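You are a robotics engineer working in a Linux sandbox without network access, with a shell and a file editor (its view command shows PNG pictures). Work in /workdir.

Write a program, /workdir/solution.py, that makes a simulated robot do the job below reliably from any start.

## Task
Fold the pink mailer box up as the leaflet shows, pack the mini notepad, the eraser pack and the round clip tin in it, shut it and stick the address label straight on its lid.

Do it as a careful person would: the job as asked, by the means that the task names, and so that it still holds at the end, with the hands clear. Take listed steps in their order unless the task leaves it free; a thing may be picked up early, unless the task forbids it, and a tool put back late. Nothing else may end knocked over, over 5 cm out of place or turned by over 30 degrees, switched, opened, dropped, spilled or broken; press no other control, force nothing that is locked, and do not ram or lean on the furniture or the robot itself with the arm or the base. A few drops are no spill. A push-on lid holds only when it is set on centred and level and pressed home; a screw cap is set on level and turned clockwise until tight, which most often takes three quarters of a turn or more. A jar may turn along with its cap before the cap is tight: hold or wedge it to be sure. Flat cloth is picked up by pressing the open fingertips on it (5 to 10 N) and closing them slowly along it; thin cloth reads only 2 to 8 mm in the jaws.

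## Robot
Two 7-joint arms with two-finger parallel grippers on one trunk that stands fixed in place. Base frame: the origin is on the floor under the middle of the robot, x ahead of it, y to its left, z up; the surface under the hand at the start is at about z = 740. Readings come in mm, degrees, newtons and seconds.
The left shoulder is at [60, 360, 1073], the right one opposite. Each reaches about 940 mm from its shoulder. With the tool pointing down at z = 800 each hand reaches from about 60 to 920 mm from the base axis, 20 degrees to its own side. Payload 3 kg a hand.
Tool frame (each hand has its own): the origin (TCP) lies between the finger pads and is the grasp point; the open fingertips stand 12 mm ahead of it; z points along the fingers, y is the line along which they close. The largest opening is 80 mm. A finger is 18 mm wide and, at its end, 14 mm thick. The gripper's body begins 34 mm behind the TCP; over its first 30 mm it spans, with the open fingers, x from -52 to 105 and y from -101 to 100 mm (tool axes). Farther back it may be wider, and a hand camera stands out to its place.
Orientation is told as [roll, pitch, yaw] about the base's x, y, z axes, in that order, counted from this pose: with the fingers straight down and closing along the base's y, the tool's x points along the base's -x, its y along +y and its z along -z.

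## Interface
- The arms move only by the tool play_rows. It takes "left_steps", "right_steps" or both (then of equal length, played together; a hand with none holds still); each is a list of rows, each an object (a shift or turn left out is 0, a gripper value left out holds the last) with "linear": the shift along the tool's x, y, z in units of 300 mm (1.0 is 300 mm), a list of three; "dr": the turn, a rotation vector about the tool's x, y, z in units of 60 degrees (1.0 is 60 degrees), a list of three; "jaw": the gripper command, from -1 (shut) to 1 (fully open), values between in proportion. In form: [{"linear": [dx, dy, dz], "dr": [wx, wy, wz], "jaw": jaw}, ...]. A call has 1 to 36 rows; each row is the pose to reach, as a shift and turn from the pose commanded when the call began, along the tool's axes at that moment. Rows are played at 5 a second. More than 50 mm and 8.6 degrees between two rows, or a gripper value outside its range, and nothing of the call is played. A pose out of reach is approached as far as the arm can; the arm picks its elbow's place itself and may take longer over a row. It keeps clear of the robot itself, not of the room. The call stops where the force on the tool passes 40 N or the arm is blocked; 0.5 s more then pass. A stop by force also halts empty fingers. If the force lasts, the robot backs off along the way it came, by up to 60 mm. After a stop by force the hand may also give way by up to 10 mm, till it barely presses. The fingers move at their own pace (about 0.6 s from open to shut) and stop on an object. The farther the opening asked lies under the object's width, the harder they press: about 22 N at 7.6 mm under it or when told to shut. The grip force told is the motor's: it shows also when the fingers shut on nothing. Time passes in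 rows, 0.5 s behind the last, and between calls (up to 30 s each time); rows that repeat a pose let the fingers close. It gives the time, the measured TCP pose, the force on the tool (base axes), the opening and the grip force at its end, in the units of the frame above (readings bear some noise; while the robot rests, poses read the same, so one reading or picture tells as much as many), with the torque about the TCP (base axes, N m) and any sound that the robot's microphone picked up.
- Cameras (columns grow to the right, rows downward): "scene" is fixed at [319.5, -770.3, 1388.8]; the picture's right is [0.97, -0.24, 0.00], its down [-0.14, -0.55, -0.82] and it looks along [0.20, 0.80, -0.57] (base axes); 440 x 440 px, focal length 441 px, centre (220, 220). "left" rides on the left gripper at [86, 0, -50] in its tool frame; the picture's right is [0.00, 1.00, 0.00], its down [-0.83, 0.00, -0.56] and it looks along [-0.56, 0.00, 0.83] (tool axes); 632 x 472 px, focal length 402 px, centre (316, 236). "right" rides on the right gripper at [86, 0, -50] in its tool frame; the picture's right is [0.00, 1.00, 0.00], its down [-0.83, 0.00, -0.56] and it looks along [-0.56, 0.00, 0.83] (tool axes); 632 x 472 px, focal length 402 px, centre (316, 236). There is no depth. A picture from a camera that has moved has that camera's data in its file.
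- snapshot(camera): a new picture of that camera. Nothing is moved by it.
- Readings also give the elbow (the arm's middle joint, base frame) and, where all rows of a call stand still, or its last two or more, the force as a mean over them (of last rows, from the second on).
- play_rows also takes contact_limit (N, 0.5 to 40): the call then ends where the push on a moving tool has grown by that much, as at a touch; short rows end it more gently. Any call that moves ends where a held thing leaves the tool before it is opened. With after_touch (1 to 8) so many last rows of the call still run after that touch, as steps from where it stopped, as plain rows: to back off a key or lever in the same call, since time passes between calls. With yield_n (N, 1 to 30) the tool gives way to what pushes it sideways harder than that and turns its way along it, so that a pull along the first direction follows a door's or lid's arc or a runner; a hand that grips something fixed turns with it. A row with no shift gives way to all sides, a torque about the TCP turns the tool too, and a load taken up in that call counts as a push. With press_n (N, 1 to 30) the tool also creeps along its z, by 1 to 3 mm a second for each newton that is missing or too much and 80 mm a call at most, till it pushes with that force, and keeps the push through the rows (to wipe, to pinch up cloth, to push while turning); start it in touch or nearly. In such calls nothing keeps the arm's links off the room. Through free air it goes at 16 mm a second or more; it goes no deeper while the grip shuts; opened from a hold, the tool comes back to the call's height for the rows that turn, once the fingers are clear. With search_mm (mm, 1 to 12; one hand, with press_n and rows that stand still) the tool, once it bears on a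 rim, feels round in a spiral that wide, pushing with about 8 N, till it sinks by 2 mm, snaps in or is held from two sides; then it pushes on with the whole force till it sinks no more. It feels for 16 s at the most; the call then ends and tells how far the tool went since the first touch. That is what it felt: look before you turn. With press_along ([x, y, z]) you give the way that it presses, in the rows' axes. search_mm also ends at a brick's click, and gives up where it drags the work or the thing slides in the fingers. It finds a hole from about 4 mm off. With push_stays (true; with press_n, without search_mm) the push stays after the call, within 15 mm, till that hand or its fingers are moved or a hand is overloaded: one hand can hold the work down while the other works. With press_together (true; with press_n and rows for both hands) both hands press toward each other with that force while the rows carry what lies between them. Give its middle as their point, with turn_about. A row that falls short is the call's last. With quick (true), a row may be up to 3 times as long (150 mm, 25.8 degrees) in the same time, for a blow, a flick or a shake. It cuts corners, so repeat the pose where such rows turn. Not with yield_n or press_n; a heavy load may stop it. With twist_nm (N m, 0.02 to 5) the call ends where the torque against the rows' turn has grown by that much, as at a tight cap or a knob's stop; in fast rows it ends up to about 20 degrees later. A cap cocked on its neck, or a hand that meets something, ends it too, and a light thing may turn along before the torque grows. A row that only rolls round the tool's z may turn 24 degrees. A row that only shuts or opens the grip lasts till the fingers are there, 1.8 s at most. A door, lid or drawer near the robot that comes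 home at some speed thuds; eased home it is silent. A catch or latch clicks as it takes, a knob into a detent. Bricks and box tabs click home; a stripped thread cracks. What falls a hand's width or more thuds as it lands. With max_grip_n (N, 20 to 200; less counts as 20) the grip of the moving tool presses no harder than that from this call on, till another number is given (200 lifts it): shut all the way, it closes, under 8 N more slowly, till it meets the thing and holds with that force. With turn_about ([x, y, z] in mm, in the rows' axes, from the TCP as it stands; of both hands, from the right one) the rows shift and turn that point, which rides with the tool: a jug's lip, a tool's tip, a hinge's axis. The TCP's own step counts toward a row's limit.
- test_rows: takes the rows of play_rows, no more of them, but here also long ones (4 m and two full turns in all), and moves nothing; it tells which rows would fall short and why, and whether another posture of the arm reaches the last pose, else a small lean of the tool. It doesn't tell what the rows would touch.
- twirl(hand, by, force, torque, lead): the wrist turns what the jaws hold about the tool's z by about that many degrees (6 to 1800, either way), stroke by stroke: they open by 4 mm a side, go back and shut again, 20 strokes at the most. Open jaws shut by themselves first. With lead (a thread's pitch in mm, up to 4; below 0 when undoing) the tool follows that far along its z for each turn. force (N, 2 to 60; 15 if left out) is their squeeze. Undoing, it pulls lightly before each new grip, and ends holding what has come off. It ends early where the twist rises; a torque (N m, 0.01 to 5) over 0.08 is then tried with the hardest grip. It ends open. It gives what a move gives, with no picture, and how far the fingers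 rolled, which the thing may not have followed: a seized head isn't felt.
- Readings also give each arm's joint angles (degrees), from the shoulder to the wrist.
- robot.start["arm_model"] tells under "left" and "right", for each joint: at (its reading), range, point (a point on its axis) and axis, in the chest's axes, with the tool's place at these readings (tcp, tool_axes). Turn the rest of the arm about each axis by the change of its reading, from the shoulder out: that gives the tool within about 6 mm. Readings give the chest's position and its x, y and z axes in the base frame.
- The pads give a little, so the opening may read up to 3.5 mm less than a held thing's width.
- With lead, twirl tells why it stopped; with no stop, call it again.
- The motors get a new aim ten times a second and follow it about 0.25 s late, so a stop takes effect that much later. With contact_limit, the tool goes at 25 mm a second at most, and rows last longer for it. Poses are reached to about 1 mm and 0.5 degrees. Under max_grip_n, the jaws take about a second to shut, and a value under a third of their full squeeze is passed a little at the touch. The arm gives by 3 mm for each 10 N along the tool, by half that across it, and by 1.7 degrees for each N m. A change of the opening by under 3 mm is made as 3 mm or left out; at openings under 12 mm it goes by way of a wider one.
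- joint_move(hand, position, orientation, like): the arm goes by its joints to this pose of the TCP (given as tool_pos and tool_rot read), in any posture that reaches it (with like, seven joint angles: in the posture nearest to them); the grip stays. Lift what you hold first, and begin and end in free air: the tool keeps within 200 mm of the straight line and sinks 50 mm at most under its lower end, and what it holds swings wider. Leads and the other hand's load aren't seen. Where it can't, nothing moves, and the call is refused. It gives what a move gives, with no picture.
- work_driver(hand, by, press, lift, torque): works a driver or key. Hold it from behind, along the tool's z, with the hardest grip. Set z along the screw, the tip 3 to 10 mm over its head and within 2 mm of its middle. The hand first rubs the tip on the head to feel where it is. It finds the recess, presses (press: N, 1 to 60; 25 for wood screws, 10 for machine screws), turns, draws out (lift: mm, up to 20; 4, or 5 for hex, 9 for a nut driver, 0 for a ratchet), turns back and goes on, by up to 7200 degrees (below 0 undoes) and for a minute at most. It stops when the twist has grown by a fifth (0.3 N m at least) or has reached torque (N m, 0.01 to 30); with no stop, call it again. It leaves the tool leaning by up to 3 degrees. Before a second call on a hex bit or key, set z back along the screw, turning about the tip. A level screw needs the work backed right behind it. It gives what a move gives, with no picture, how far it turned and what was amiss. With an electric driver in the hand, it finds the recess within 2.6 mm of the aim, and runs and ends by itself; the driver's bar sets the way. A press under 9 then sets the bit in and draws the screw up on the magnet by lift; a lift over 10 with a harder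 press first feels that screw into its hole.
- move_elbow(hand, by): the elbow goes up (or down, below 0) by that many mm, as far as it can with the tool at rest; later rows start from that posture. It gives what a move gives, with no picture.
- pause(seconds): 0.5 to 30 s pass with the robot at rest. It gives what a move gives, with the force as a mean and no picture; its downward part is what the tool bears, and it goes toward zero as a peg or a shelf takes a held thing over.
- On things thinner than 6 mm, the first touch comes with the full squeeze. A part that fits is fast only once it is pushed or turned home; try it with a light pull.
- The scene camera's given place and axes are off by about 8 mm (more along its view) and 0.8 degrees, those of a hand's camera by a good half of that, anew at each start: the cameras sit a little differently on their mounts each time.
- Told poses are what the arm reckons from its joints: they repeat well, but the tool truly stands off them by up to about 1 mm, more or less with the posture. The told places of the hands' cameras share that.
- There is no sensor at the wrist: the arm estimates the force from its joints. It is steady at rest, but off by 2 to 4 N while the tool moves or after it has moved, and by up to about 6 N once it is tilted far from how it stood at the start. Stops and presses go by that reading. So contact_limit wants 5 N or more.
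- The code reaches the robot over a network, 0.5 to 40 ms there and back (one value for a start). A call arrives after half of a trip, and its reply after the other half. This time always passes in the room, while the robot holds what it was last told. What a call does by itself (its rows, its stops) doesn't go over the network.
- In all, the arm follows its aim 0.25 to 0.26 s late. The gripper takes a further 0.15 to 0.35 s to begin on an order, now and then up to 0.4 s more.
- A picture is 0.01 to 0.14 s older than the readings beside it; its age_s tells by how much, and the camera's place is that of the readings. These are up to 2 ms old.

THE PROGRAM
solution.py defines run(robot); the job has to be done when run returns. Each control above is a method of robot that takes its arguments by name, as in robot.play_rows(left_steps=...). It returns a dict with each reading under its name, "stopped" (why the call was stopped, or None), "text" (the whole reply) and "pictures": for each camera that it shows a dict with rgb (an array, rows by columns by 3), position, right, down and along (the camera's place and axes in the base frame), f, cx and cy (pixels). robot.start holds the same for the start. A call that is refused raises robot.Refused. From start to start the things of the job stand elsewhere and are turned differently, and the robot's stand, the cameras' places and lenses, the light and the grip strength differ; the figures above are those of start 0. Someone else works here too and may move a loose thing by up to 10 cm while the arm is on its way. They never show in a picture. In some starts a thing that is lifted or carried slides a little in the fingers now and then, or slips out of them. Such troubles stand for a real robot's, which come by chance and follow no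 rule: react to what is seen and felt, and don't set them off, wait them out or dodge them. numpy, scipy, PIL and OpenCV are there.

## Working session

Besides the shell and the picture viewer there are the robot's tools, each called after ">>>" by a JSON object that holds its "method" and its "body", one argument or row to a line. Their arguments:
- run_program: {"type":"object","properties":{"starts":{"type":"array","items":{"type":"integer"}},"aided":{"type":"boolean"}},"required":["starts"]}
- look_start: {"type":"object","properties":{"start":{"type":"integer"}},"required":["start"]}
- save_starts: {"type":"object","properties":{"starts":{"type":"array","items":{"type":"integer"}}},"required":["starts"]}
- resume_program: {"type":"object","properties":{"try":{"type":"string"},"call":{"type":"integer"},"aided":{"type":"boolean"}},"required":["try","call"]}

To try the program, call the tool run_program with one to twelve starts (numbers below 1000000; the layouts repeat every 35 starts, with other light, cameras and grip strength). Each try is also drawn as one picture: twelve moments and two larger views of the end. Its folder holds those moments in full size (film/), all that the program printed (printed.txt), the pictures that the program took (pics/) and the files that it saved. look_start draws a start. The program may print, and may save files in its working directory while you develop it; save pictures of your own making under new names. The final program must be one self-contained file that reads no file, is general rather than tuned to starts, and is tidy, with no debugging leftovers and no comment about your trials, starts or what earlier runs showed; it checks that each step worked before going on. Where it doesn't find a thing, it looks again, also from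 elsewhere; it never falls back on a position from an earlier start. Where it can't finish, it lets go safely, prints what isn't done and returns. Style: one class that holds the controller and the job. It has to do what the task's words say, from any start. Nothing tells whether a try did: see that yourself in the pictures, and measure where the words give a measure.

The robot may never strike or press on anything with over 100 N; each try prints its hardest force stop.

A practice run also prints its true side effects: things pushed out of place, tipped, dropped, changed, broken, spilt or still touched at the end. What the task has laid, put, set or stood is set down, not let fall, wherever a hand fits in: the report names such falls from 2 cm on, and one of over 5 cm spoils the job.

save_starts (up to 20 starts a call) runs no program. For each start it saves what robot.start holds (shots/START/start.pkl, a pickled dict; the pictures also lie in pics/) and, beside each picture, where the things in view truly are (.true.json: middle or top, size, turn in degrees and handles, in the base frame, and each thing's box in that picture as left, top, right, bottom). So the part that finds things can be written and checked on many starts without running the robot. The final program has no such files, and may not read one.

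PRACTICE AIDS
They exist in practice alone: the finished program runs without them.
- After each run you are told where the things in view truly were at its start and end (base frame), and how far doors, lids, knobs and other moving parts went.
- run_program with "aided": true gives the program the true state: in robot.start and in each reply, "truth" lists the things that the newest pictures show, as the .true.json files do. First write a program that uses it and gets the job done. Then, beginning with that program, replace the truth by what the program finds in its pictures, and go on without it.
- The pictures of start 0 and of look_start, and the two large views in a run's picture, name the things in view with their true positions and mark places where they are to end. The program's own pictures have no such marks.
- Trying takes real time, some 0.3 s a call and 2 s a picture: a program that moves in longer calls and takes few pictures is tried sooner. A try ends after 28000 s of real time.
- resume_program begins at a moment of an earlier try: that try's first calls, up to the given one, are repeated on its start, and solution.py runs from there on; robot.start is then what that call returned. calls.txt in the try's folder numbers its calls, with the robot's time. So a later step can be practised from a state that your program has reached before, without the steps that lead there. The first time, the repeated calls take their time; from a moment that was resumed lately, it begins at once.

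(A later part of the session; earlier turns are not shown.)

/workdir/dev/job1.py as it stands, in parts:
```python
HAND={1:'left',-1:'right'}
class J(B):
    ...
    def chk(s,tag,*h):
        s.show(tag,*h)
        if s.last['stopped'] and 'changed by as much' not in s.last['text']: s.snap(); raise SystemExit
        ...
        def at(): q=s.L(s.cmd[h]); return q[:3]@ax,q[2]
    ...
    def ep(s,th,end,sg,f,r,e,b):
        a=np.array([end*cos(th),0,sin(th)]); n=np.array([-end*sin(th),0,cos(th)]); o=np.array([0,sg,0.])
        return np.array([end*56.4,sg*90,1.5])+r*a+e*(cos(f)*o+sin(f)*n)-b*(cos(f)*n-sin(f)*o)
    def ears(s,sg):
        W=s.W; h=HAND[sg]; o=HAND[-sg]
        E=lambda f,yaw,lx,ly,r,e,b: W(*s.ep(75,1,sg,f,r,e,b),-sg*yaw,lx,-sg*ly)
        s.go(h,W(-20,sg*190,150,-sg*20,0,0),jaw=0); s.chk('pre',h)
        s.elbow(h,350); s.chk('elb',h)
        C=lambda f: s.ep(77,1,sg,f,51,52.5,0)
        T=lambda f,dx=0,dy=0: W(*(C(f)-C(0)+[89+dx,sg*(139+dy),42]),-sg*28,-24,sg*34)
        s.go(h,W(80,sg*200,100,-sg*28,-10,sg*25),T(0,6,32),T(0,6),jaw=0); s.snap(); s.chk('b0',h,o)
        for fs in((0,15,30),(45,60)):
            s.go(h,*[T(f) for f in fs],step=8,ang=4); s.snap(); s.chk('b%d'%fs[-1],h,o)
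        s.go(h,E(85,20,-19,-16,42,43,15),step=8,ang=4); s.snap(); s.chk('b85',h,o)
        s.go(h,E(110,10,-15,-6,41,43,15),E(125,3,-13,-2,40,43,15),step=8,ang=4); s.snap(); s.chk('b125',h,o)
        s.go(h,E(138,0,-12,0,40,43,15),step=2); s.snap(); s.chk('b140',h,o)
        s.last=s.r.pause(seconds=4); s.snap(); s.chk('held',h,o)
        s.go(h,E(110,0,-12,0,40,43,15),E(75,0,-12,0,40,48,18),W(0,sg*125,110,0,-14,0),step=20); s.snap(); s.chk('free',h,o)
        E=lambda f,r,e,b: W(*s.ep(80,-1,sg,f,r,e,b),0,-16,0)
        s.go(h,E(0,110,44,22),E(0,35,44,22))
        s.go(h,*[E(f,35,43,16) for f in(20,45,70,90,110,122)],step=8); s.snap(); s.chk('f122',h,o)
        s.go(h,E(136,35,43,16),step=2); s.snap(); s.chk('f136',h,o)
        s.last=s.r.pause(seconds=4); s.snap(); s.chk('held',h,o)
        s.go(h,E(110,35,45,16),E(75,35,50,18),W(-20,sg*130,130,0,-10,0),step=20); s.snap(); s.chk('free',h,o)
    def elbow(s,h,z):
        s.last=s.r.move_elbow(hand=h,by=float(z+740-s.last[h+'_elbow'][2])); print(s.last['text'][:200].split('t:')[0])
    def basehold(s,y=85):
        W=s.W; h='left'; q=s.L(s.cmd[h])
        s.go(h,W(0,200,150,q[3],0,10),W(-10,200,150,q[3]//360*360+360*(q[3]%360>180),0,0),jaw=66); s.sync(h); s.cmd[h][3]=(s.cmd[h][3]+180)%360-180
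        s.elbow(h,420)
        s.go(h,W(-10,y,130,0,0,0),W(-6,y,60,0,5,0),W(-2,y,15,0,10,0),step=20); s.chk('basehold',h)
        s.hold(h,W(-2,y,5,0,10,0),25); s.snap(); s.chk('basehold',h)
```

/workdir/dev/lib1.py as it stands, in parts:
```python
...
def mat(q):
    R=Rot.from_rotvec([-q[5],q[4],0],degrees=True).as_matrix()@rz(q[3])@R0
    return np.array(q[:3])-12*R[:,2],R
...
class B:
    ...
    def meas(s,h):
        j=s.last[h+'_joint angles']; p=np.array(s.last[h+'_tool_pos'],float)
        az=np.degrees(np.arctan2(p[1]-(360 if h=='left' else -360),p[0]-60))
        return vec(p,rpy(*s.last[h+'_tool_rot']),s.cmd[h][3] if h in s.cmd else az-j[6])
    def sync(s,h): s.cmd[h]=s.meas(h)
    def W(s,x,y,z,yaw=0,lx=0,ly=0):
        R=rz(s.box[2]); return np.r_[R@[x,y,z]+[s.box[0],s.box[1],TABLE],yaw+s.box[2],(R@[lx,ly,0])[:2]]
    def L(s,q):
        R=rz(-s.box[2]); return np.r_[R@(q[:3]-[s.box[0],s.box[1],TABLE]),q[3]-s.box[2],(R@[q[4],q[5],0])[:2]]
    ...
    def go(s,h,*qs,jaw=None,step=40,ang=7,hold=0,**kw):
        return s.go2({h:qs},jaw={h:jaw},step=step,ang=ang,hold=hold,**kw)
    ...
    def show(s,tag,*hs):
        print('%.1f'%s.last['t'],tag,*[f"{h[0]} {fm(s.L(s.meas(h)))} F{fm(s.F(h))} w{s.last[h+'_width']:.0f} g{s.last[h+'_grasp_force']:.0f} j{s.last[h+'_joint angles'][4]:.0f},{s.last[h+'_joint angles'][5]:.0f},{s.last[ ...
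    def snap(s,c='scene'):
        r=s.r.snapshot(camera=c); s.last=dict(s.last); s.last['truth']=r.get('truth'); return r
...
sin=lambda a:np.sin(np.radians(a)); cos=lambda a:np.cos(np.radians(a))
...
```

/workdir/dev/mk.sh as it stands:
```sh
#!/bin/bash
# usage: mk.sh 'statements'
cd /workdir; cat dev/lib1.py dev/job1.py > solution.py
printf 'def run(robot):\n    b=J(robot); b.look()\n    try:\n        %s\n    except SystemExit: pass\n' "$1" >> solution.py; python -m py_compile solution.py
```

```bash
cd /workdir; python - <<'E'
s=open('dev/job1.py').read()
a=s.index("    def ears(s,sg):"); b=s.index("    def elbow(")
s=s[:a]+'''    def at(s,P,K,o,sg):
        """right-side pose whose hand point K lies at P, mirrored for the left"""
        R=mat(np.r_[0,0,0,o])[1]; q=np.r_[P-R@[K[0],K[1],-K[2]],o]
        return s.W(*(q*[1,-sg,1,-sg,1,-sg]))
    def frontear(s,sg,th=80):
        h=HAND[sg]; o=HAND[-sg]
        FS=[-20,0,25,50,75,100,118,140]
        V=np.array([(44,-9,50,-18,-3),(44,-9,50,-18,-3),(46,-9,54,-18,-6),(46,-9,54,-16,-10),(46,-9,54,-10,-12),(44,4,54,-6,-12),(44,9,54,-4,-12),(44,9,54,-4,-12)])
        def E(f,r=30,de=0):
            e,u,v,lx,ly=[np.interp(f,FS,c) for c in V.T]
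            return s.at(s.ep(th,-1,-1,f,r,e+de,1.5),(u,v,0),(0,lx,ly),sg)
        s.go(h,E(-18,130),jaw=80); s.elbow(h,370)
        s.go(h,E(-18)); s.go(h,*[E(f) for f in(0,25,50)],step=8); s.snap(); s.chk('f50',h,o)
        s.go(h,*[E(f) for f in(75,100,120)],step=8); s.snap(); s.chk('f120',h,o)
        s.go(h,E(132),step=2); s.last=s.r.pause(seconds=4); s.snap(); s.chk('held',h,o)
        s.go(h,E(110),E(85),E(65,35,8),E(65,110,8),step=20); s.snap(); s.chk('free',h,o)
    def backear(s,sg,th=79):
        h=HAND[sg]; o=HAND[-sg]
        FS=[-8,20,45,70,120]; V=np.array([[50,-33,-27,48],[26,-28,-18,47],[18,-28,-18,44],[7,-28,-12,42],[3,-30,-5,43]])
        def E(f,d=(0,0,0)):
            *o,r=[np.interp(f,FS,c) for c in V.T]; k=np.clip((f-20)/40,0,1)
            return s.at(s.ep(th,1,-1,f,r,52.5-9*k,1.5+4*k)+d,(3*(1-k),54,9*(1-k)),o,sg)
        s.go(h,E(45,(0,-50,50)),E(-8,(-15,-45,20)),E(-8,(4,-22,4)),E(-10),step=25); s.snap(); s.chk('b0',h,o)
        for fs in((0,10,20),(32,45,57,70),(90,110,122)):
            s.go(h,*[E(f) for f in fs],step=8,ang=4); s.snap(); s.chk('b%d'%fs[-1],h,o)
        s.go(h,E(132),step=2); s.last=s.r.pause(seconds=4); s.snap(); s.chk('held',h,o)
        s.go(h,E(110),E(85),E(70,(0,-15,0)),E(70,(-20,-50,70)),step=20); s.snap(); s.chk('free',h,o)
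'''+s[b:]
s=s.replace("def basehold(s,y=85)","def basehold(s,y=100)").replace("W(-2,y,","W(0,y,").replace("0,0),jaw=66); s.sync(h)","0,0),jaw=76); s.sync(h)")
open('dev/job1.py','w').write(s)
E
dev/mk.sh "b.go('right',b.W(-90,-170,150,0,0,0)); b.basehold(); b.frontear(-1); b.backear(-1); b.look()"
```

```text
(no output)
```

>>> {"method": "resume_program", "body": {
  "try": "029_start0",
  "call": 115,
  "aided": true
}}

```text
start 0: the program ran to its end; ended at 255 s after 34 calls; force stops 0; side effects: order box is still touched; order box left side is still touched; picture: runs/034_start0/film.png
truly, at the start (base frame, mm): pink mailer box middle [461.0, -8.0, 741.0], turned -100.0 degrees; mini notepad middle [459.0, 330.0, 748.0], turned -101.0 degrees; pink mailer box inside top [464.0, -9.0, 743.0], turned -100.0 degrees; eraser pack middle [623.0, 186.0, 748.0], turned -102.0 degrees; round clip tin middle [407.0, 236.0, 748.0], turned 23.0 degrees; address label middle [624.0, -355.0, 815.0], turned -104.0 degrees; pink mailer box right lid wing middle [619.0, -146.0, 741.0], turned to 0.0 degrees (shut 90.0, open 0.0); pink mailer box right back ear middle [528.0, -137.0, 741.0], turned to 0.0 degrees (shut 90.0, open 0.0); pink mailer box lid middle [638.0, -40.0, 741.0], turned to -0.0 degrees (shut 90.0, open 0.0); pink mailer box right outer wall middle [438.0, -134.0, 741.0], turned to -0.0 degrees (shut 90.0, open 0.0); pink mailer box back wall middle [550.0, -24.0, 741.0], turned to -0.0 degrees (shut 90.0, open 0.0); pink mailer box right wall top middle [431.0, -171.0, 741.0], turned to 0.0 degrees (shut 90.0, open 0.0); label feeder middle [666.0, -365.0, 777.0], turned -104.0 degrees; pink mailer box right inner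 wall middle [424.0, -208.0, 741.0], turned to 0.0 degrees (shut 90.0, open 0.0); pink mailer box tuck flap middle [722.0, -56.0, 741.0], turned to -0.0 degrees (shut 90.0, open 0.0); pink mailer box right front ear middle [352.0, -105.0, 741.0], turned to -0.0 degrees (shut 90.0, open 0.0)
truly, at the end (base frame, mm): pink mailer box middle [440.0, -9.0, 741.0], turned -102.0 degrees; mini notepad middle [459.0, 330.0, 748.0], turned -101.0 degrees; eraser pack middle [623.0, 186.0, 748.0], turned -102.0 degrees; round clip tin middle [396.0, 239.0, 748.0], turned 25.0 degrees; address label middle [624.0, -355.0, 815.0], turned -104.0 degrees; pink mailer box left outer wall middle [466.0, 116.0, 741.0], turned to -0.0 degrees (shut 90.0, open 0.0); pink mailer box left back ear middle [529.0, 90.0, 773.0], turned to -0.7 degrees (shut 90.0, open 0.0); pink mailer box left wall top middle [474.0, 153.0, 741.0], turned to 0.4 degrees (shut 90.0, open 0.0); pink mailer box left front ear middle [401.0, 117.0, 774.0], turned to -1.2 degrees (shut 90.0, open 0.0); pink mailer box left inner wall middle [482.0, 190.0, 742.0], turned to 0.5 degrees (shut 90.0, open 0.0); pink mailer box back wall middle [505.0, -23.0, 775.0], turned to 72.8 degrees (shut 90.0, open 0.0); pink mailer box front wall middle [377.0, 4.0, 775.0], turned to 77.1 degrees (shut 90.0, open 0.0); pink mailer box right inner wall middle [398.0, -208.0, 742.0], turned to -0.0 degrees (shut 90.0, open 0.0); pink mailer box right wall top middle [406.0, -172.0, 742.0], turned to -0.0 degrees (shut 90.0, open 0.0); pink mailer box left lid wing middle [549.0, 78.0, 861.0], turned to 0.0 degrees (shut 90.0, open 0.0); pink mailer box right lid wing middle [505.0, -133.0, 861.0], turned to 0.1 degrees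 (shut 90.0, open 0.0)
truly, parts that move: pink mailer box right lid wing turns from 90 (shut) to 0 (open) degrees: 0 at the start, 0 to 0.1 on the way, 0.1 at the end; pink mailer box right back ear turns from 90 (shut) to 0 (open) degrees: 0 at the start, -0.8 to 127.2 on the way, 127.2 at the end; pink mailer box lid turns from 90 (shut) to 0 (open) degrees: -0 at the start, -0 to 5 on the way, 5 at the end; pink mailer box right outer wall turns from 90 (shut) to 0 (open) degrees: -0 at the start, -0 to -0 on the way, 0 at the end; pink mailer box back wall turns from 90 (shut) to 0 (open) degrees: -0 at the start, -0 to 80.4 on the way, 72.8 at the end; pink mailer box right wall top turns from 90 (shut) to 0 (open) degrees: 0 at the start, 0 to 0 on the way, -0 at the end; pink mailer box right inner wall turns from 90 (shut) to 0 (open) degrees: 0 at the start, 0 to 0 on the way, -0 at the end; pink mailer box tuck flap turns from 90 (shut) to 0 (open) degrees: -0 at the start, -0 to -0 on the way, -0 at the end

215.8 basehold l [0.3 99 15.1 0 10.0 0] F[-0.6 0.9 -1.2] w76 g0 j-59,49,59 e491 bw=75 fw=80 ld=5 box[439 -8.0 742],-12,0
218.6 basehold l [1.3 100 4.4 0 9.5 0] F[-8.7 6.1 24.4] w76 g0 j-60,48,59 e487 bw=75 fw=80 ld=5 box[439 -8.0 741],-12,0

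224.9 f50 r [-35 -174 25.7 0 -16.3 -9.9] F[-1.6 -0.7 -1.6] w80 g0 j124,59,-15 e351 l [1.8 100 4.4 0.3 9.4 0] F[-5.4 5.3 22.9] w76 g0 j-60,48,59 e487 bw=75 rfe=46 box[440 -9.0 741],-12,0
227.1 f120 r [-13.7 -123 27.6 -0 -4.3 -12.0] F[0 -0.7 1.0] w80 g0 j113,71,-15 e365 l [1.9 99 4.4 0 9.4 0] F[-5.1 5.1 22.4] w76 g0 j-60,48,59 e487 bw=75 fw=86 rfe=122 box[440 -9.0 741],-12,0
233.3 held r [-18.9 -115 26.6 -0 -4.4 -12.1] F[-0.6 1.5 0] w80 g0 j113,71,-14 e367 l [1.9 99 4.4 0 9.4 0] F[-6.2 5.6 26.2] w76 g0 j-60,48,59 e487 bw=75 fw=83 rfe=133 box[440 -9.0 741],-12,0
235.7 free r [-36 -168 106 0 -12.5 -11.0] F[-0.5 1.9 -0] w80 g0 j106,68,-12 e384 l [2.1 99 4.4 0 9.4 0] F[-6.8 5.9 26.9] w76 g0 j-60,48,59 e487 bw=75 fw=77 rfe=77 box[440 -9.0 741],-12,0
239.5 b0 r [121 -173 50 50 -33 -26.8] F[0.7 0.7 -1.7] w80 g0 j149,58,-99 e369 l [2.1 99 4.4 0 9.4 0] F[-6.5 5.6 27.3] w76 g0 j-60,48,59 e487 bw=75 fw=77 box[440 -9.0 741],-12,0
242.2 b20 r [80 -185 43 26.1 -28.0 -17.9] F[1.9 0.6 -2.8] w79 g0 j137,45,-75 e432 l [2.2 99 4.4 0 9.4 0] F[-6.1 5.3 25.6] w76 g0 j-60,48,59 e487 bw=80 fw=77 rbe=19 box[440 -9.0 741],-12,0
244.8 b70 r [35 -164 43 7.0 -28.0 -12.0] F[1.5 1.3 0] w80 g0 j133,28,-54 e481 l [2.2 99 4.4 0 9.4 0] F[-5.6 5.1 23.6] w76 g0 j-60,48,59 e487 rbe=67 rfe=77 box[440 -9.0 741],-12,0
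246.8 b122 r [29.2 -125 49 3.0 -30 -4.9] F[-0.8 1.8 0] w80 g0 j121,11,-39 e498 l [2.2 99 4.4 0 9.4 0] F[-6.2 5.4 26.4] w76 g0 j-60,48,59 e487 rbe=119 rfe=77 box[440 -9.0 741],-12,0
252.7 held r [33 -120 48 3.0 -30 -4.9] F[1.1 1.5 0] w80 g0 j120,11,-38 e497 l [2.3 99 4.4 0 9.4 0] F[-6.2 5.6 26.3] w76 g0 j-60,48,59 e487 rbe=127 rfe=77 box[440 -9.0 741],-12,0
255.2 free r [14.8 -214 113 7.0 -28.1 -11.9] F[0.6 1.7 -0.5] w80 g0 j123,24,-55 e554 l [2.3 99 4.4 0 9.4 0] F[-5.4 3.4 25.1] w76 g0 j-60,48,59 e487 bw=73 fw=77 box[440 -9.0 741],-12,0
```

```bash
cd /workdir; tail -2 runs/034_start0/calls.txt; cat >> dev/job1.py <<'E'
    def flap(s,al,be,l):
        d=lambda t:np.array([cos(t),sin(t)])
        return np.array([93.2,1.5])+69.1*d(al)+6.8*d(al+be/2)+l*d(al+be)-1.5*d(al+be+90)
    def side(s,sg,x=-10,jaw=60):
        h=HAND[sg]; o=HAND[-sg]; W=s.W
        def P(rho,z,roll=0,j=jaw): return s.at(np.array([x,-rho,z]),(0,j/2+14,0),(0,0,-roll),sg)
        s.go(h,P(246,110,-1),P(246,8,-1),jaw=jaw); s.chk('down',h,o)
        s.go(h,P(246,-2,-1),step=1.2,contact_limit=5)
        here=lambda: s.L(s.meas(h))[:3]-s.L(P(0,0,-1))[:3]
        z=here()[2]+.3
        s.go(h,P(246,z,-1),hold=1)
        s.go(h,P(230,z,-1),step=1.2,contact_limit=5); s.show('edge',h,o)
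        s.go(h,P(sg*here()[1],z,-1),hold=2,press_n=7,press_along=s.along(h,[0,-sg,0])); s.sync(h); s.show('press',h,o)
        off=np.array([sg*here()[1]-236.,z-.5]); print(off)
        def Q(al,be,up,roll=0,k=1):
            if al+be<=90: p=s.flap(al,be,67)-[0,up]
            else: p=s.flap(al,be,67-up)
            return P(*(p+off*k),roll)
        def look(t): s.snap(h); s.chk(t,h,o)
        s.go(h,Q(1,4,0),Q(2,8,0),Q(3,14,0),Q(4,22,0),Q(6,30,0),step=3); look('36')
        s.go(h,Q(8,40,4),Q(12,50,10),Q(16,60,15),Q(20,70,16,3),step=6); look('90')
        s.go(h,Q(22,85,16,6,.5),Q(28,97,16,10,0),Q(42,100,16,14,0),step=8); look('142')
        s.go(h,Q(55,100,16,16,0),Q(68,100,16,16,0),step=8); look('168')
        s.go(h,Q(80,100,16,14,0),step=8); look('180')
E
dev/mk.sh "b.side(-1); b.look()"
```

```text
148 255.3 s snapshot
149 255.3 s snapshot
```

>>> {"method": "resume_program", "body": {
  "try": "034_start0",
  "call": 149,
  "aided": true
}}

```text
start 0: the program ran to its end; ended at 278 s after 17 calls; force stops 0; side effects: order box is still touched; order box left side is still touched; picture: runs/035_start0/film.png
truly, at the start (base frame, mm): pink mailer box middle [461.0, -8.0, 741.0], turned -100.0 degrees; mini notepad middle [459.0, 330.0, 748.0], turned -101.0 degrees; pink mailer box inside top [464.0, -9.0, 743.0], turned -100.0 degrees; eraser pack middle [623.0, 186.0, 748.0], turned -102.0 degrees; round clip tin middle [407.0, 236.0, 748.0], turned 23.0 degrees; address label middle [624.0, -355.0, 815.0], turned -104.0 degrees; pink mailer box right lid wing middle [619.0, -146.0, 741.0], turned to 0.0 degrees (shut 90.0, open 0.0); pink mailer box right back ear middle [528.0, -137.0, 741.0], turned to 0.0 degrees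 (shut 90.0, open 0.0); pink mailer box lid middle [638.0, -40.0, 741.0], turned to -0.0 degrees (shut 90.0, open 0.0); pink mailer box right outer wall middle [438.0, -134.0, 741.0], turned to -0.0 degrees (shut 90.0, open 0.0); pink mailer box back wall middle [550.0, -24.0, 741.0], turned to -0.0 degrees (shut 90.0, open 0.0); pink mailer box right wall top middle [431.0, -171.0, 741.0], turned to 0.0 degrees (shut 90.0, open 0.0); label feeder middle [666.0, -365.0, 777.0], turned -104.0 degrees; pink mailer box right inner wall middle [424.0, -208.0, 741.0], turned to 0.0 degrees (shut 90.0, open 0.0); pink mailer box tuck flap middle [722.0, -56.0, 741.0], turned to -0.0 degrees (shut 90.0, open 0.0); pink mailer box right front ear middle [352.0, -105.0, 741.0], turned to -0.0 degrees (shut 90.0, open 0.0)
truly, at the end (base frame, mm): pink mailer box middle [440.0, -9.0, 741.0], turned -102.0 degrees; pink mailer box inside top [444.0, -10.0, 743.0], turned -102.0 degrees; eraser pack middle [623.0, 186.0, 748.0], turned -102.0 degrees; round clip tin middle [396.0, 239.0, 748.0], turned 25.0 degrees; address label middle [624.0, -355.0, 815.0], turned -104.0 degrees; pink mailer box left outer wall middle [466.0, 116.0, 741.0], turned to -0.0 degrees (shut 90.0, open 0.0); pink mailer box right front ear middle [381.0, -94.0, 779.0], turned to 76.7 degrees (shut 90.0, open 0.0); pink mailer box right back ear middle [462.0, -113.0, 780.0], turned to 73.2 degrees (shut 90.0, open 0.0); pink mailer box left back ear middle [529.0, 89.0, 773.0], turned to -0.7 degrees (shut 90.0, open 0.0); pink mailer box left wall top middle [474.0, 153.0, 741.0], turned to 0.4 degrees (shut 90.0, open 0.0); pink mailer box left front ear middle [401.0, 117.0, 774.0], turned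 to -1.1 degrees (shut 90.0, open 0.0); pink mailer box right outer wall middle [413.0, -134.0, 742.0], turned to -0.0 degrees (shut 90.0, open 0.0); pink mailer box right wall top middle [405.0, -171.0, 743.0], turned to 30.2 degrees (shut 90.0, open 0.0); pink mailer box left inner wall middle [482.0, 189.0, 742.0], turned to 0.5 degrees (shut 90.0, open 0.0); pink mailer box right lid wing middle [504.0, -133.0, 861.0], turned to 0.1 degrees (shut 90.0, open 0.0); pink mailer box front wall middle [377.0, 4.0, 775.0], turned to 77.1 degrees (shut 90.0, open 0.0)
truly, parts that move: pink mailer box right lid wing turns from 90 (shut) to 0 (open) degrees: 0 at the start, 0 to 0.1 on the way, 0.1 at the end; pink mailer box right back ear turns from 90 (shut) to 0 (open) degrees: 0 at the start, -0.8 to 127.2 on the way, 73.2 at the end; pink mailer box lid turns from 90 (shut) to 0 (open) degrees: -0 at the start, -0 to 5 on the way, 5 at the end; pink mailer box right outer wall turns from 90 (shut) to 0 (open) degrees: -0 at the start, -0 to 2.5 on the way, -0 at the end; pink mailer box back wall turns from 90 (shut) to 0 (open) degrees: -0 at the start, -0 to 80.4 on the way, 72.8 at the end; pink mailer box right wall top turns from 90 (shut) to 0 (open) degrees: 0 at the start, 0 to 30.2 on the way, 30.2 at the end; pink mailer box right inner wall turns from 90 (shut) to 0 (open) degrees: 0 at the start, 0 to 15 on the way, 0.6 at the end; pink mailer box tuck flap turns from 90 (shut) to 0 (open) degrees: -0 at the start, -0 to -0 on the way, -0 at the end
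257.7 down r [-10.3 -289 8.6 0 0 1.1] F[-2.5 1.3 0.5] w60 g0 j87,28,-35 e564 l [1.5 99 4.5 0 9.3 0] F[-6.5 2.3 26.8] w76 g0 j-60,48,59 e487 bw=73 fw=77 box[440 -9.0 741],-12,0
   | stopped in row 9 (right hand): the force on the tool changed by as much as was asked; the commanded pose now lies on the row's line, as far along as the tool got
   | stopped in row 11 (right hand): the force on the tool changed by as much as was asked; the commanded pose now lies on the row's line, as far along as the tool got
263.6 edge r [-9.5 -281 2.2 0 -0 0.7] F[0.7 0.4 -0.6] w60 g0 j89,28,-35 e557 l [1.6 99 4.5 0 9.3 0] F[-3.5 5.1 25.8] w76 g0 j-60,48,59 e488 bw=73 fw=77 box[440 -9.0 741],-12,0
264.8 press r [-10.1 -279 1.9 -0.3 -0 1.3] F[2.0 -8.5 3.7] w58 g0 j88,28,-33 e556 l [1.6 99 4.5 0 9.3 0] F[-3.4 5.6 25.9] w76 g0 j-60,48,59 e488 bw=73 fw=77 box[440 -9.0 741],-12,0
[-0.7  0.3]
269.3 36 r [-10.1 -264 49 0.3 -0 -0] F[-0.7 -2.7 1.4] w59 g0 j73,27,-22 e598 l [1.6 99 4.5 -0 9.2 0] F[-3.1 5.6 25.7] w76 g0 j-60,48,59 e488 bw=73 fw=77 riw=15 row=2 rwt=21 box[440 -9.0 741],-12,0
272.7 90 r [-11.0 -204 79 0 -0 -2.9] F[-1.6 0 -0.5] w60 g0 j66,31,-10 e608 l [1.5 99 4.5 -0 9.3 0] F[-3.0 4.8 24.8] w76 g0 j-60,48,59 e488 bw=73 fw=77 rfe=77 rwt=30 box[440 -9.0 741],-12,0
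275.3 142 r [-10.7 -145 76 0.3 -0 -14.3] F[0 2.2 -1.0] w60 g0 j81,29,-21 e614 l [1.6 99 4.4 -0 9.2 0] F[-3.5 5.6 26.2] w76 g0 j-60,48,59 e488 rbe=73 rfe=77 rwt=30 box[440 -9.0 741],-12,0
277.0 168 r [-11.6 -106 71 0.3 0.4 -16.0] F[-1.3 -0.4 -0.5] w60 g0 j84,31,-20 e602 l [1.7 99 4.5 -0 9.2 0] F[-3.1 5.1 25.7] w76 g0 j-60,48,59 e488 rbe=73 rfe=77 rwt=30 box[440 -9.0 741],-12,0
278.2 180 r [-11.5 -89 65 0.3 -0 -14.5] F[-1.0 1.7 0] w60 g0 j84,32,-16 e590 l [1.7 99 4.5 -0 9.2 0] F[-3.0 5.5 25.5] w76 g0 j-60,48,59 e488 rbe=73 rfe=77 rwt=30 box[440 -9.0 741],-12,0
```

```bash
cd /workdir; python - <<'E'
s=open('dev/job1.py').read()
a=s.index("        def Q(al,be,up,roll=0,k=1):")
s=s[:a]+'''        def Q(al,be,up,roll=0,k=1):
            if al+be<=90: p=s.flap(al,be,67,.8)-[0,up]
            else: p=s.flap(al,be,67-up,.8)
            return P(*(p+off*k),roll)
        def look(t): s.snap(h); s.chk(t,h,o)
        s.go(h,*[Q(0,b,-.3) for b in(4,8,14,22,30,38,46,55)],step=4,hold=3); look('55')
        s.go(h,P(235,50),P(250,30),P(248,13),step=15); look('rest')
        s.go(h,Q(0,22,15),Q(0,32,15),Q(2,44,15),Q(6,56,15),Q(12,66,15),Q(16,74,16,3),step=6); look('90')
        s.go(h,Q(22,85,16,6,.5),Q(28,97,16,10,0),Q(42,100,16,14,0),step=8); look('142')
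        s.go(h,Q(55,100,16,16,0),Q(68,100,16,16,0),step=8); look('168')
        s.go(h,Q(80,100,16,14,0),step=8); look('180')
'''
s=s.replace("def flap(s,al,be,l):","def flap(s,al,be,l,k=.5):").replace("6.8*d(al+be/2)","6.8*d(al+be*k)")
open('dev/job1.py','w').write(s)
E
dev/mk.sh "b.side(-1); b.look()"
```

```text
(no output)
```

>>> {"method": "resume_program", "body": {
  "try": "034_start0",
  "call": 149,
  "aided": true
}}

```text
start 0: the program ran to its end; ended at 282 s after 19 calls; force stops 0; side effects: order box is still touched; order box right inner is still touched; order box left side is still touched; picture: runs/036_start0/film.png
truly, at the start (base frame, mm): pink mailer box middle [461.0, -8.0, 741.0], turned -100.0 degrees; mini notepad middle [459.0, 330.0, 748.0], turned -101.0 degrees; pink mailer box inside top [464.0, -9.0, 743.0], turned -100.0 degrees; eraser pack middle [623.0, 186.0, 748.0], turned -102.0 degrees; round clip tin middle [407.0, 236.0, 748.0], turned 23.0 degrees; address label middle [624.0, -355.0, 815.0], turned -104.0 degrees; pink mailer box right lid wing middle [619.0, -146.0, 741.0], turned to 0.0 degrees (shut 90.0, open 0.0); pink mailer box right back ear middle [528.0, -137.0, 741.0], turned to 0.0 degrees (shut 90.0, open 0.0); pink mailer box lid middle [638.0, -40.0, 741.0], turned to -0.0 degrees (shut 90.0, open 0.0); pink mailer box right outer wall middle [438.0, -134.0, 741.0], turned to -0.0 degrees (shut 90.0, open 0.0); pink mailer box back wall middle [550.0, -24.0, 741.0], turned to -0.0 degrees (shut 90.0, open 0.0); pink mailer box right wall top middle [431.0, -171.0, 741.0], turned to 0.0 degrees (shut 90.0, open 0.0); label feeder middle [666.0, -365.0, 777.0], turned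 -104.0 degrees; pink mailer box right inner wall middle [424.0, -208.0, 741.0], turned to 0.0 degrees (shut 90.0, open 0.0); pink mailer box tuck flap middle [722.0, -56.0, 741.0], turned to -0.0 degrees (shut 90.0, open 0.0); pink mailer box right front ear middle [352.0, -105.0, 741.0], turned to -0.0 degrees (shut 90.0, open 0.0)
truly, at the end (base frame, mm): pink mailer box middle [440.0, -9.0, 741.0], turned -102.0 degrees; eraser pack middle [623.0, 186.0, 748.0], turned -102.0 degrees; address label middle [624.0, -355.0, 815.0], turned -104.0 degrees; pink mailer box right wall top middle [418.0, -114.0, 809.0], turned to 89.1 degrees (shut 90.0, open 0.0); pink mailer box right inner wall middle [426.0, -78.0, 812.0], turned to 12.3 degrees (shut 90.0, open 0.0); pink mailer box left outer wall middle [467.0, 116.0, 741.0], turned to -0.0 degrees (shut 90.0, open 0.0); pink mailer box right outer wall middle [419.0, -109.0, 775.0], turned to 75.5 degrees (shut 90.0, open 0.0); pink mailer box right front ear middle [383.0, -75.0, 778.0], turned to 121.7 degrees (shut 90.0, open 0.0); pink mailer box left back ear middle [528.0, 90.0, 773.0], turned to -0.7 degrees (shut 90.0, open 0.0); pink mailer box left wall top middle [474.0, 153.0, 741.0], turned to 0.4 degrees (shut 90.0, open 0.0); pink mailer box right back ear middle [470.0, -92.0, 779.0], turned to 127.5 degrees (shut 90.0, open 0.0); pink mailer box left front ear middle [402.0, 117.0, 774.0], turned to -1.1 degrees (shut 90.0, open 0.0); pink mailer box left inner wall middle [482.0, 189.0, 742.0], turned to 0.4 degrees (shut 90.0, open 0.0); pink mailer box right lid wing middle [501.0, -132.0, 862.0], turned to 0.1 degrees (shut 90.0, open 0.0); pink mailer box front wall middle [378.0, 4.0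, 775.0], turned to 78.2 degrees (shut 90.0, open 0.0); pink mailer box back wall middle [504.0, -23.0, 775.0], turned to 74.4 degrees (shut 90.0, open 0.0)
truly, parts that move: pink mailer box right lid wing turns from 90 (shut) to 0 (open) degrees: 0 at the start, 0 to 0.1 on the way, 0.1 at the end; pink mailer box right back ear turns from 90 (shut) to 0 (open) degrees: 0 at the start, 0 to 127.5 on the way, 127.5 at the end; pink mailer box lid turns from 90 (shut) to 0 (open) degrees: -0 at the start, -0 to -0 on the way, -0 at the end; pink mailer box right outer wall turns from 90 (shut) to 0 (open) degrees: -0 at the start, -0 to 75.5 on the way, 75.5 at the end; pink mailer box back wall turns from 90 (shut) to 0 (open) degrees: -0 at the start, -0 to 74.4 on the way, 74.4 at the end; pink mailer box right wall top turns from 90 (shut) to 0 (open) degrees: 0 at the start, 0 to 90.8 on the way, 89.1 at the end; pink mailer box right inner wall turns from 90 (shut) to 0 (open) degrees: 0 at the start, 0 to 16 on the way, 12.3 at the end; pink mailer box tuck flap turns from 90 (shut) to 0 (open) degrees: -0 at the start, -0 to -0 on the way, -0 at the end
257.7 down r [-10.4 -290 8.6 -0 0 1.0] F[-2.0 1.3 0] w60 g0 j87,28,-35 e564 l [1.6 99 4.5 0 9.3 0] F[-3.2 4.3 23.3] w76 g0 j-60,48,59 e487 bw=73 fw=77 box[440 -9.0 741],-12,0
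   | stopped in row 9 (right hand): the force on the tool changed by as much as was asked; the commanded pose now lies on the row's line, as far along as the tool got
   | stopped in row 9 (right hand): the force on the tool changed by as much as was asked; the commanded pose now lies on the row's line, as far along as the tool got
263.2 edge r [-10.0 -282 1.4 0.3 -0 1.0] F[-1.1 0.5 0.5] w60 g0 j89,28,-35 e556 l [1.6 99 4.5 0 9.3 0] F[-5.9 3.7 26.1] w76 g0 j-60,48,59 e487 bw=73 fw=77 box[440 -9.0 741],-12,0
264.4 press r [-9.6 -279 2.1 -0.3 0 1.3] F[-0.9 -5.7 0.4] w58 g0 j88,28,-33 e555 l [1.7 99 4.5 0 9.3 0] F[-5.7 3.6 26.0] w76 g0 j-60,48,59 e487 bw=73 fw=77 box[440 -9.0 741],-12,0
[-0.6  0.4]
269.7 55 r [-9.7 -249 62 0 -0 -0.6] F[-1.3 -1.9 2.5] w59 g0 j69,28,-17 e604 l [1.6 99 4.5 0 9.3 0] F[-5.6 3.6 26.2] w76 g0 j-60,48,59 e487 bw=73 fw=77 riw=16 rwt=41 box[440 -9.0 741],-12,0
271.7 rest r [-10.0 -289 12.4 0 -0 -0.4] F[-1.3 2.1 0.4] w60 g0 j88,27,-37 e571 l [1.8 99 4.5 0 9.3 0] F[-4.9 3.2 25.5] w76 g0 j-60,48,59 e487 bw=73 fw=77 riw=3 rwt=17 box[440 -9.0 741],-12,0
276.6 90 r [-9.8 -204 76 0 0 -3.5] F[-0 -2.7 -1.0] w60 g0 j65,28,-10 e614 l [1.8 99 4.5 0 9.3 0] F[-5.9 4.2 26.6] w76 g0 j-60,48,59 e487 bw=73 fw=77 rfe=77 riw=15 row=14 rwt=64 box[440 -9.0 741],-12,0
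279.2 142 r [-10.5 -142 76 0 -0 -14.4] F[-0.8 -0.8 0.9] w60 g0 j80,28,-21 e616 l [1.8 99 4.5 0 9.3 0] F[-5.2 3.2 26.4] w76 g0 j-60,48,59 e487 rbe=73 rfe=77 riw=14 row=40 rwt=88 box[440 -9.0 741],-12,0
281.0 168 r [-10.9 -104 70 0 0.3 -16.4] F[-0.9 1.3 1.1] w60 g0 j84,30,-20 e603 l [1.8 99 4.5 0 9.3 0] F[-5.3 3.6 25.5] w76 g0 j-60,48,59 e487 rbe=94 rfe=90 riw=12 row=63 rwt=91 box[440 -9.0 741],-12,0
282.2 180 r [-10.4 -88 66 0.4 0.3 -14.9] F[-0.9 -1.9 6.0] w60 g0 j83,31,-16 e594 l [1.8 99 4.5 0 9.3 0] F[-4.7 2.9 26.2] w76 g0 j-60,48,59 e487 rbe=127 rfe=122 riw=12 row=76 rwt=89 box[440 -9.0 741],-12,0
```

```bash
cd /workdir; python - <<'E'
s=open('dev/job1.py').read()
a=s.index("        s.go(h,Q(22,85,16,6,.5)")
s=s[:a]+'''        s.go(h,Q(30,76,16,6,.5),Q(50,76,16,12,0),Q(70,76,16,15,0),step=8); look('146')
        s.go(h,Q(82,76,16,15,0),Q(90,77,16,13,0),step=6); look('167')
        s.go(h,Q(91,88,16,10,0),step=4); look('179')
        q=s.L(s.cmd[o]); s.go(o,W(*(q+[-3,0,12,0,0,0])),W(*(q+[-10,-sg*80,16,0,-4,0])),W(*(q+[-10,-sg*100,120,0,-8,0]))); look('left')
        C=lambda rho,z,roll,j: np.r_[W(x,sg*rho,z,0,0,sg*roll),j]
        s.go(h,C(71,52,4,jaw),C(71,42,0,jaw),step=4); look('215')
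        s.go(h,C(71,30,0,jaw),step=4); look('225')
        for j in(36,22,12,0):
            s.go(h,C(min(96-j/2,89.8),30,0,j),step=3,hold=3); look('j%d'%j)
        s.go(h,C(89.8,30,0,30),hold=4); look('open')
        s.go(h,C(89.8,130,0,30)); look('up')
'''
s=s.replace("def side(s,sg,x=-10,jaw=60)","def side(s,sg,x=-10,jaw=50)")
open('dev/job1.py','w').write(s)
E
dev/mk.sh "b.side(-1); b.look()"
```

```text
(no output)
```

>>> {"method": "resume_program", "body": {
  "try": "034_start0",
  "call": 149,
  "aided": true
}}

```text
start 0: the program ran to its end; ended at 285 s after 23 calls; force stops 1, the hardest at 46 N; side effects: order box right roll is still touched; order box right inner is still touched; picture: runs/037_start0/film.png
truly, at the start (base frame, mm): pink mailer box middle [461.0, -8.0, 741.0], turned -100.0 degrees; mini notepad middle [459.0, 330.0, 748.0], turned -101.0 degrees; pink mailer box inside top [464.0, -9.0, 743.0], turned -100.0 degrees; eraser pack middle [623.0, 186.0, 748.0], turned -102.0 degrees; round clip tin middle [407.0, 236.0, 748.0], turned 23.0 degrees; address label middle [624.0, -355.0, 815.0], turned -104.0 degrees; pink mailer box right lid wing middle [619.0, -146.0, 741.0], turned to 0.0 degrees (shut 90.0, open 0.0); pink mailer box right back ear middle [528.0, -137.0, 741.0], turned to 0.0 degrees (shut 90.0, open 0.0); pink mailer box lid middle [638.0, -40.0, 741.0], turned to -0.0 degrees (shut 90.0, open 0.0); pink mailer box right outer wall middle [438.0, -134.0, 741.0], turned to -0.0 degrees (shut 90.0, open 0.0); pink mailer box back wall middle [550.0, -24.0, 741.0], turned to -0.0 degrees (shut 90.0, open 0.0); pink mailer box right wall top middle [431.0, -171.0, 741.0], turned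 to 0.0 degrees (shut 90.0, open 0.0); label feeder middle [666.0, -365.0, 777.0], turned -104.0 degrees; pink mailer box right inner wall middle [424.0, -208.0, 741.0], turned to 0.0 degrees (shut 90.0, open 0.0); pink mailer box tuck flap middle [722.0, -56.0, 741.0], turned to -0.0 degrees (shut 90.0, open 0.0); pink mailer box right front ear middle [352.0, -105.0, 741.0], turned to -0.0 degrees (shut 90.0, open 0.0)
truly, at the end (base frame, mm): pink mailer box middle [441.0, -8.0, 741.0], turned -102.0 degrees; eraser pack middle [623.0, 186.0, 748.0], turned -102.0 degrees; round clip tin middle [396.0, 239.0, 748.0], turned 25.0 degrees; address label middle [624.0, -355.0, 815.0], turned -104.0 degrees; pink mailer box right inner wall middle [429.0, -64.0, 817.0], turned to 19.2 degrees (shut 90.0, open 0.0); pink mailer box right wall top middle [422.0, -100.0, 812.0], turned to 68.3 degrees (shut 90.0, open 0.0); pink mailer box right outer wall middle [421.0, -101.0, 776.0], turned to 86.9 degrees (shut 90.0, open 0.0); pink mailer box right front ear middle [383.0, -87.0, 780.0], turned to 90.6 degrees (shut 90.0, open 0.0); pink mailer box right back ear middle [467.0, -104.0, 782.0], turned to 92.2 degrees (shut 90.0, open 0.0); pink mailer box front wall middle [377.0, 6.0, 775.0], turned to 74.7 degrees (shut 90.0, open 0.0); pink mailer box right lid wing middle [514.0, -134.0, 858.0], turned to 0.1 degrees (shut 90.0, open 0.0); pink mailer box back wall middle [509.0, -22.0, 774.0], turned to 68.7 degrees (shut 90.0, open 0.0); pink mailer box left inner wall middle [483.0, 191.0, 742.0], turned to 0.4 degrees (shut 90.0, open 0.0); pink mailer box left wall top middle [476.0, 154.0, 742.0], turned to 0.4 degrees (shut 90.0, open 0.0); pink mailer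 box lid middle [536.0, -28.0, 858.0], turned to 4.6 degrees (shut 90.0, open 0.0); pink mailer box left front ear middle [401.0, 118.0, 773.0], turned to -1.1 degrees (shut 90.0, open 0.0)
truly, parts that move: pink mailer box right lid wing turns from 90 (shut) to 0 (open) degrees: 0 at the start, 0 to 0.1 on the way, 0.1 at the end; pink mailer box right back ear turns from 90 (shut) to 0 (open) degrees: 0 at the start, 0 to 93.5 on the way, 92.2 at the end; pink mailer box lid turns from 90 (shut) to 0 (open) degrees: -0 at the start, -0 to 4.6 on the way, 4.6 at the end; pink mailer box right outer wall turns from 90 (shut) to 0 (open) degrees: -0 at the start, -0 to 87.4 on the way, 86.9 at the end; pink mailer box back wall turns from 90 (shut) to 0 (open) degrees: -0 at the start, -0 to 72.8 on the way, 68.7 at the end; pink mailer box right wall top turns from 90 (shut) to 0 (open) degrees: 0 at the start, 0 to 70.3 on the way, 68.3 at the end; pink mailer box right inner wall turns from 90 (shut) to 0 (open) degrees: 0 at the start, 0 to 19.2 on the way, 19.2 at the end; pink mailer box tuck flap turns from 90 (shut) to 0 (open) degrees: -0 at the start, -0 to -0 on the way, -0 at the end
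-12,0
   | stopped in row 9 (right hand): the force on the tool changed by as much as was asked; the commanded pose now lies on the row's line, as far along as the tool got
   | stopped in row 5 (right hand): the force on the tool changed by as much as was asked; the commanded pose now lies on the row's line, as far along as the tool got
262.7 edge r [-9.7 -281 1.4 -0 0 1.1] F[-0.7 -0 1.6] w50 g0 j89,29,-34 e554 l [1.6 99 4.5 0 9.2 0] F[-3.1 2.8 25.1] w76 g0 j-60,48,59 e488 bw=73 fw=77 box[440 -9.0 741],-12,0
263.8 press r [-9.9 -275 2.0 -0.3 0 0.8] F[-1.3 -3.2 -0.7] w49 g0 j89,29,-33 e555 l [1.6 99 4.5 0 9.2 0] F[-2.9 2.7 24.9] w76 g0 j-60,48,59 e488 bw=73 fw=77 box[440 -9.0 741],-12,0
[0.4 0.3]
269.0 55 r [-10.0 -245 61 0 -0 -0] F[-3.2 -0.6 2.5] w49 g0 j69,29,-16 e601 l [1.6 99 4.5 0 9.2 0] F[-3.0 3.1 25.3] w76 g0 j-60,48,59 e488 bw=73 fw=77 riw=17 rwt=38 box[440 -9.0 741],-12,0
270.7 rest r [-9.9 -284 12.0 0 -0 -0] F[-1.1 0.7 -1.6] w50 g0 j87,28,-35 e569 l [1.6 99 4.5 0 9.2 0] F[-2.8 2.6 25.0] w76 g0 j-60,48,59 e488 bw=73 fw=77 riw=4 rwt=15 box[440 -9.0 741],-12,0
275.7 90 r [-10.8 -200 76 0.3 -0.3 -3.2] F[-0.6 -0.9 -0.9] w50 g0 j65,28,-10 e612 l [1.6 99 4.5 -0 9.2 0] F[-2.9 2.7 26.5] w76 g0 j-60,48,59 e488 bw=73 fw=77 rfe=77 riw=16 row=12 rwt=65 box[440 -9.0 741],-12,0
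279.1 146 r [-11.3 -107 91 0 -0.3 -14.8] F[0.4 -0.3 1.0] w50 g0 j76,29,-13 e615 l [1.7 99 4.5 -0 9.2 0] F[-3.1 2.8 25.1] w76 g0 j-60,48,59 e488 rbe=79 rfe=81 riw=13 row=65 rwt=70 box[440 -9.0 741],-12,0
281.1 167 r [-11.7 -73 79 0.4 -0 -13.1] F[-2.3 1.9 1.9] w50 g0 j78,32,-9 e592 l [1.7 99 4.5 -0 9.2 0] F[-2.7 3.0 25.2] w76 g0 j-60,48,59 e488 rbe=88 rfe=88 riw=13 row=85 rwt=70 box[440 -9.0 741],-12,0
282.2 179 r [-11.7 -70 76 0 -0 -9.3] F[-8.3 -1.8 25.9] w50 g0 j72,34,-3 e584 l [1.7 99 4.5 -0 9.2 0] F[-1.4 2.3 23.9] w76 g0 j-60,48,59 e488 fw=75 rbe=93 rfe=92 riw=17 row=87 rwt=69 box[440 -9.0 741],-12,0
284.2 left r [-11.5 -70 76 0 0 -9.2] F[-8.1 0 26.3] w50 g0 j72,34,-3 e584 l [-9.7 200 114 -0 1.7 -0] F[-0 -0.4 -1.2] w76 g0 j-52,44,47 e582 bw=69 fw=75 ld=5 rbe=94 rfe=92 riw=17 row=87 rwt=69 box[440 -9.0 741],-12,0
   | stopped in row 3 (right hand): the force on the tool passed its limit at 46 N (the readings are from after the stop); the commanded pose is now the measured one
285.3 215 r [-10.2 -70 76 0 -0 -7.0] F[-0.6 1.0 1.7] w50 g0 j69,35,0 e579 l [-9.1 200 114 -0 1.9 -0] F[-0 -0 -0.4] w76 g0 j-52,45,47 e582 bw=69 fw=75 ld=5 rbe=92 rfe=91 riw=19 row=87 rwt=68 box[441 -8.0 741],-12,0
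```

```bash
cd /workdir; python - <<'E'
s=open('dev/job1.py').read()
s=s.replace("def side(s,sg,x=-10,jaw=50)","def side(s,sg,x=-10,jaw=62)")
s=s.replace("P(248,13),step=15); look('rest')","P(248,13),step=15); s.sync(h); look('rest')")
s=s.replace("""        s.go(h,C(71,52,4,jaw),C(71,42,0,jaw),step=4); look('215')
        s.go(h,C(71,30,0,jaw),step=4); look('225')
""","""        s.go(h,C(77,60,6,56),C(73,52,3,48),step=3,hold=2); look('205')
        s.go(h,C(72,42,0,48),step=3); look('215')
        s.go(h,C(72,30,0,48),step=3); look('225')
""")
open('dev/job1.py','w').write(s)
E
dev/mk.sh "b.side(-1); b.look()"
```

```text
(no output)
```

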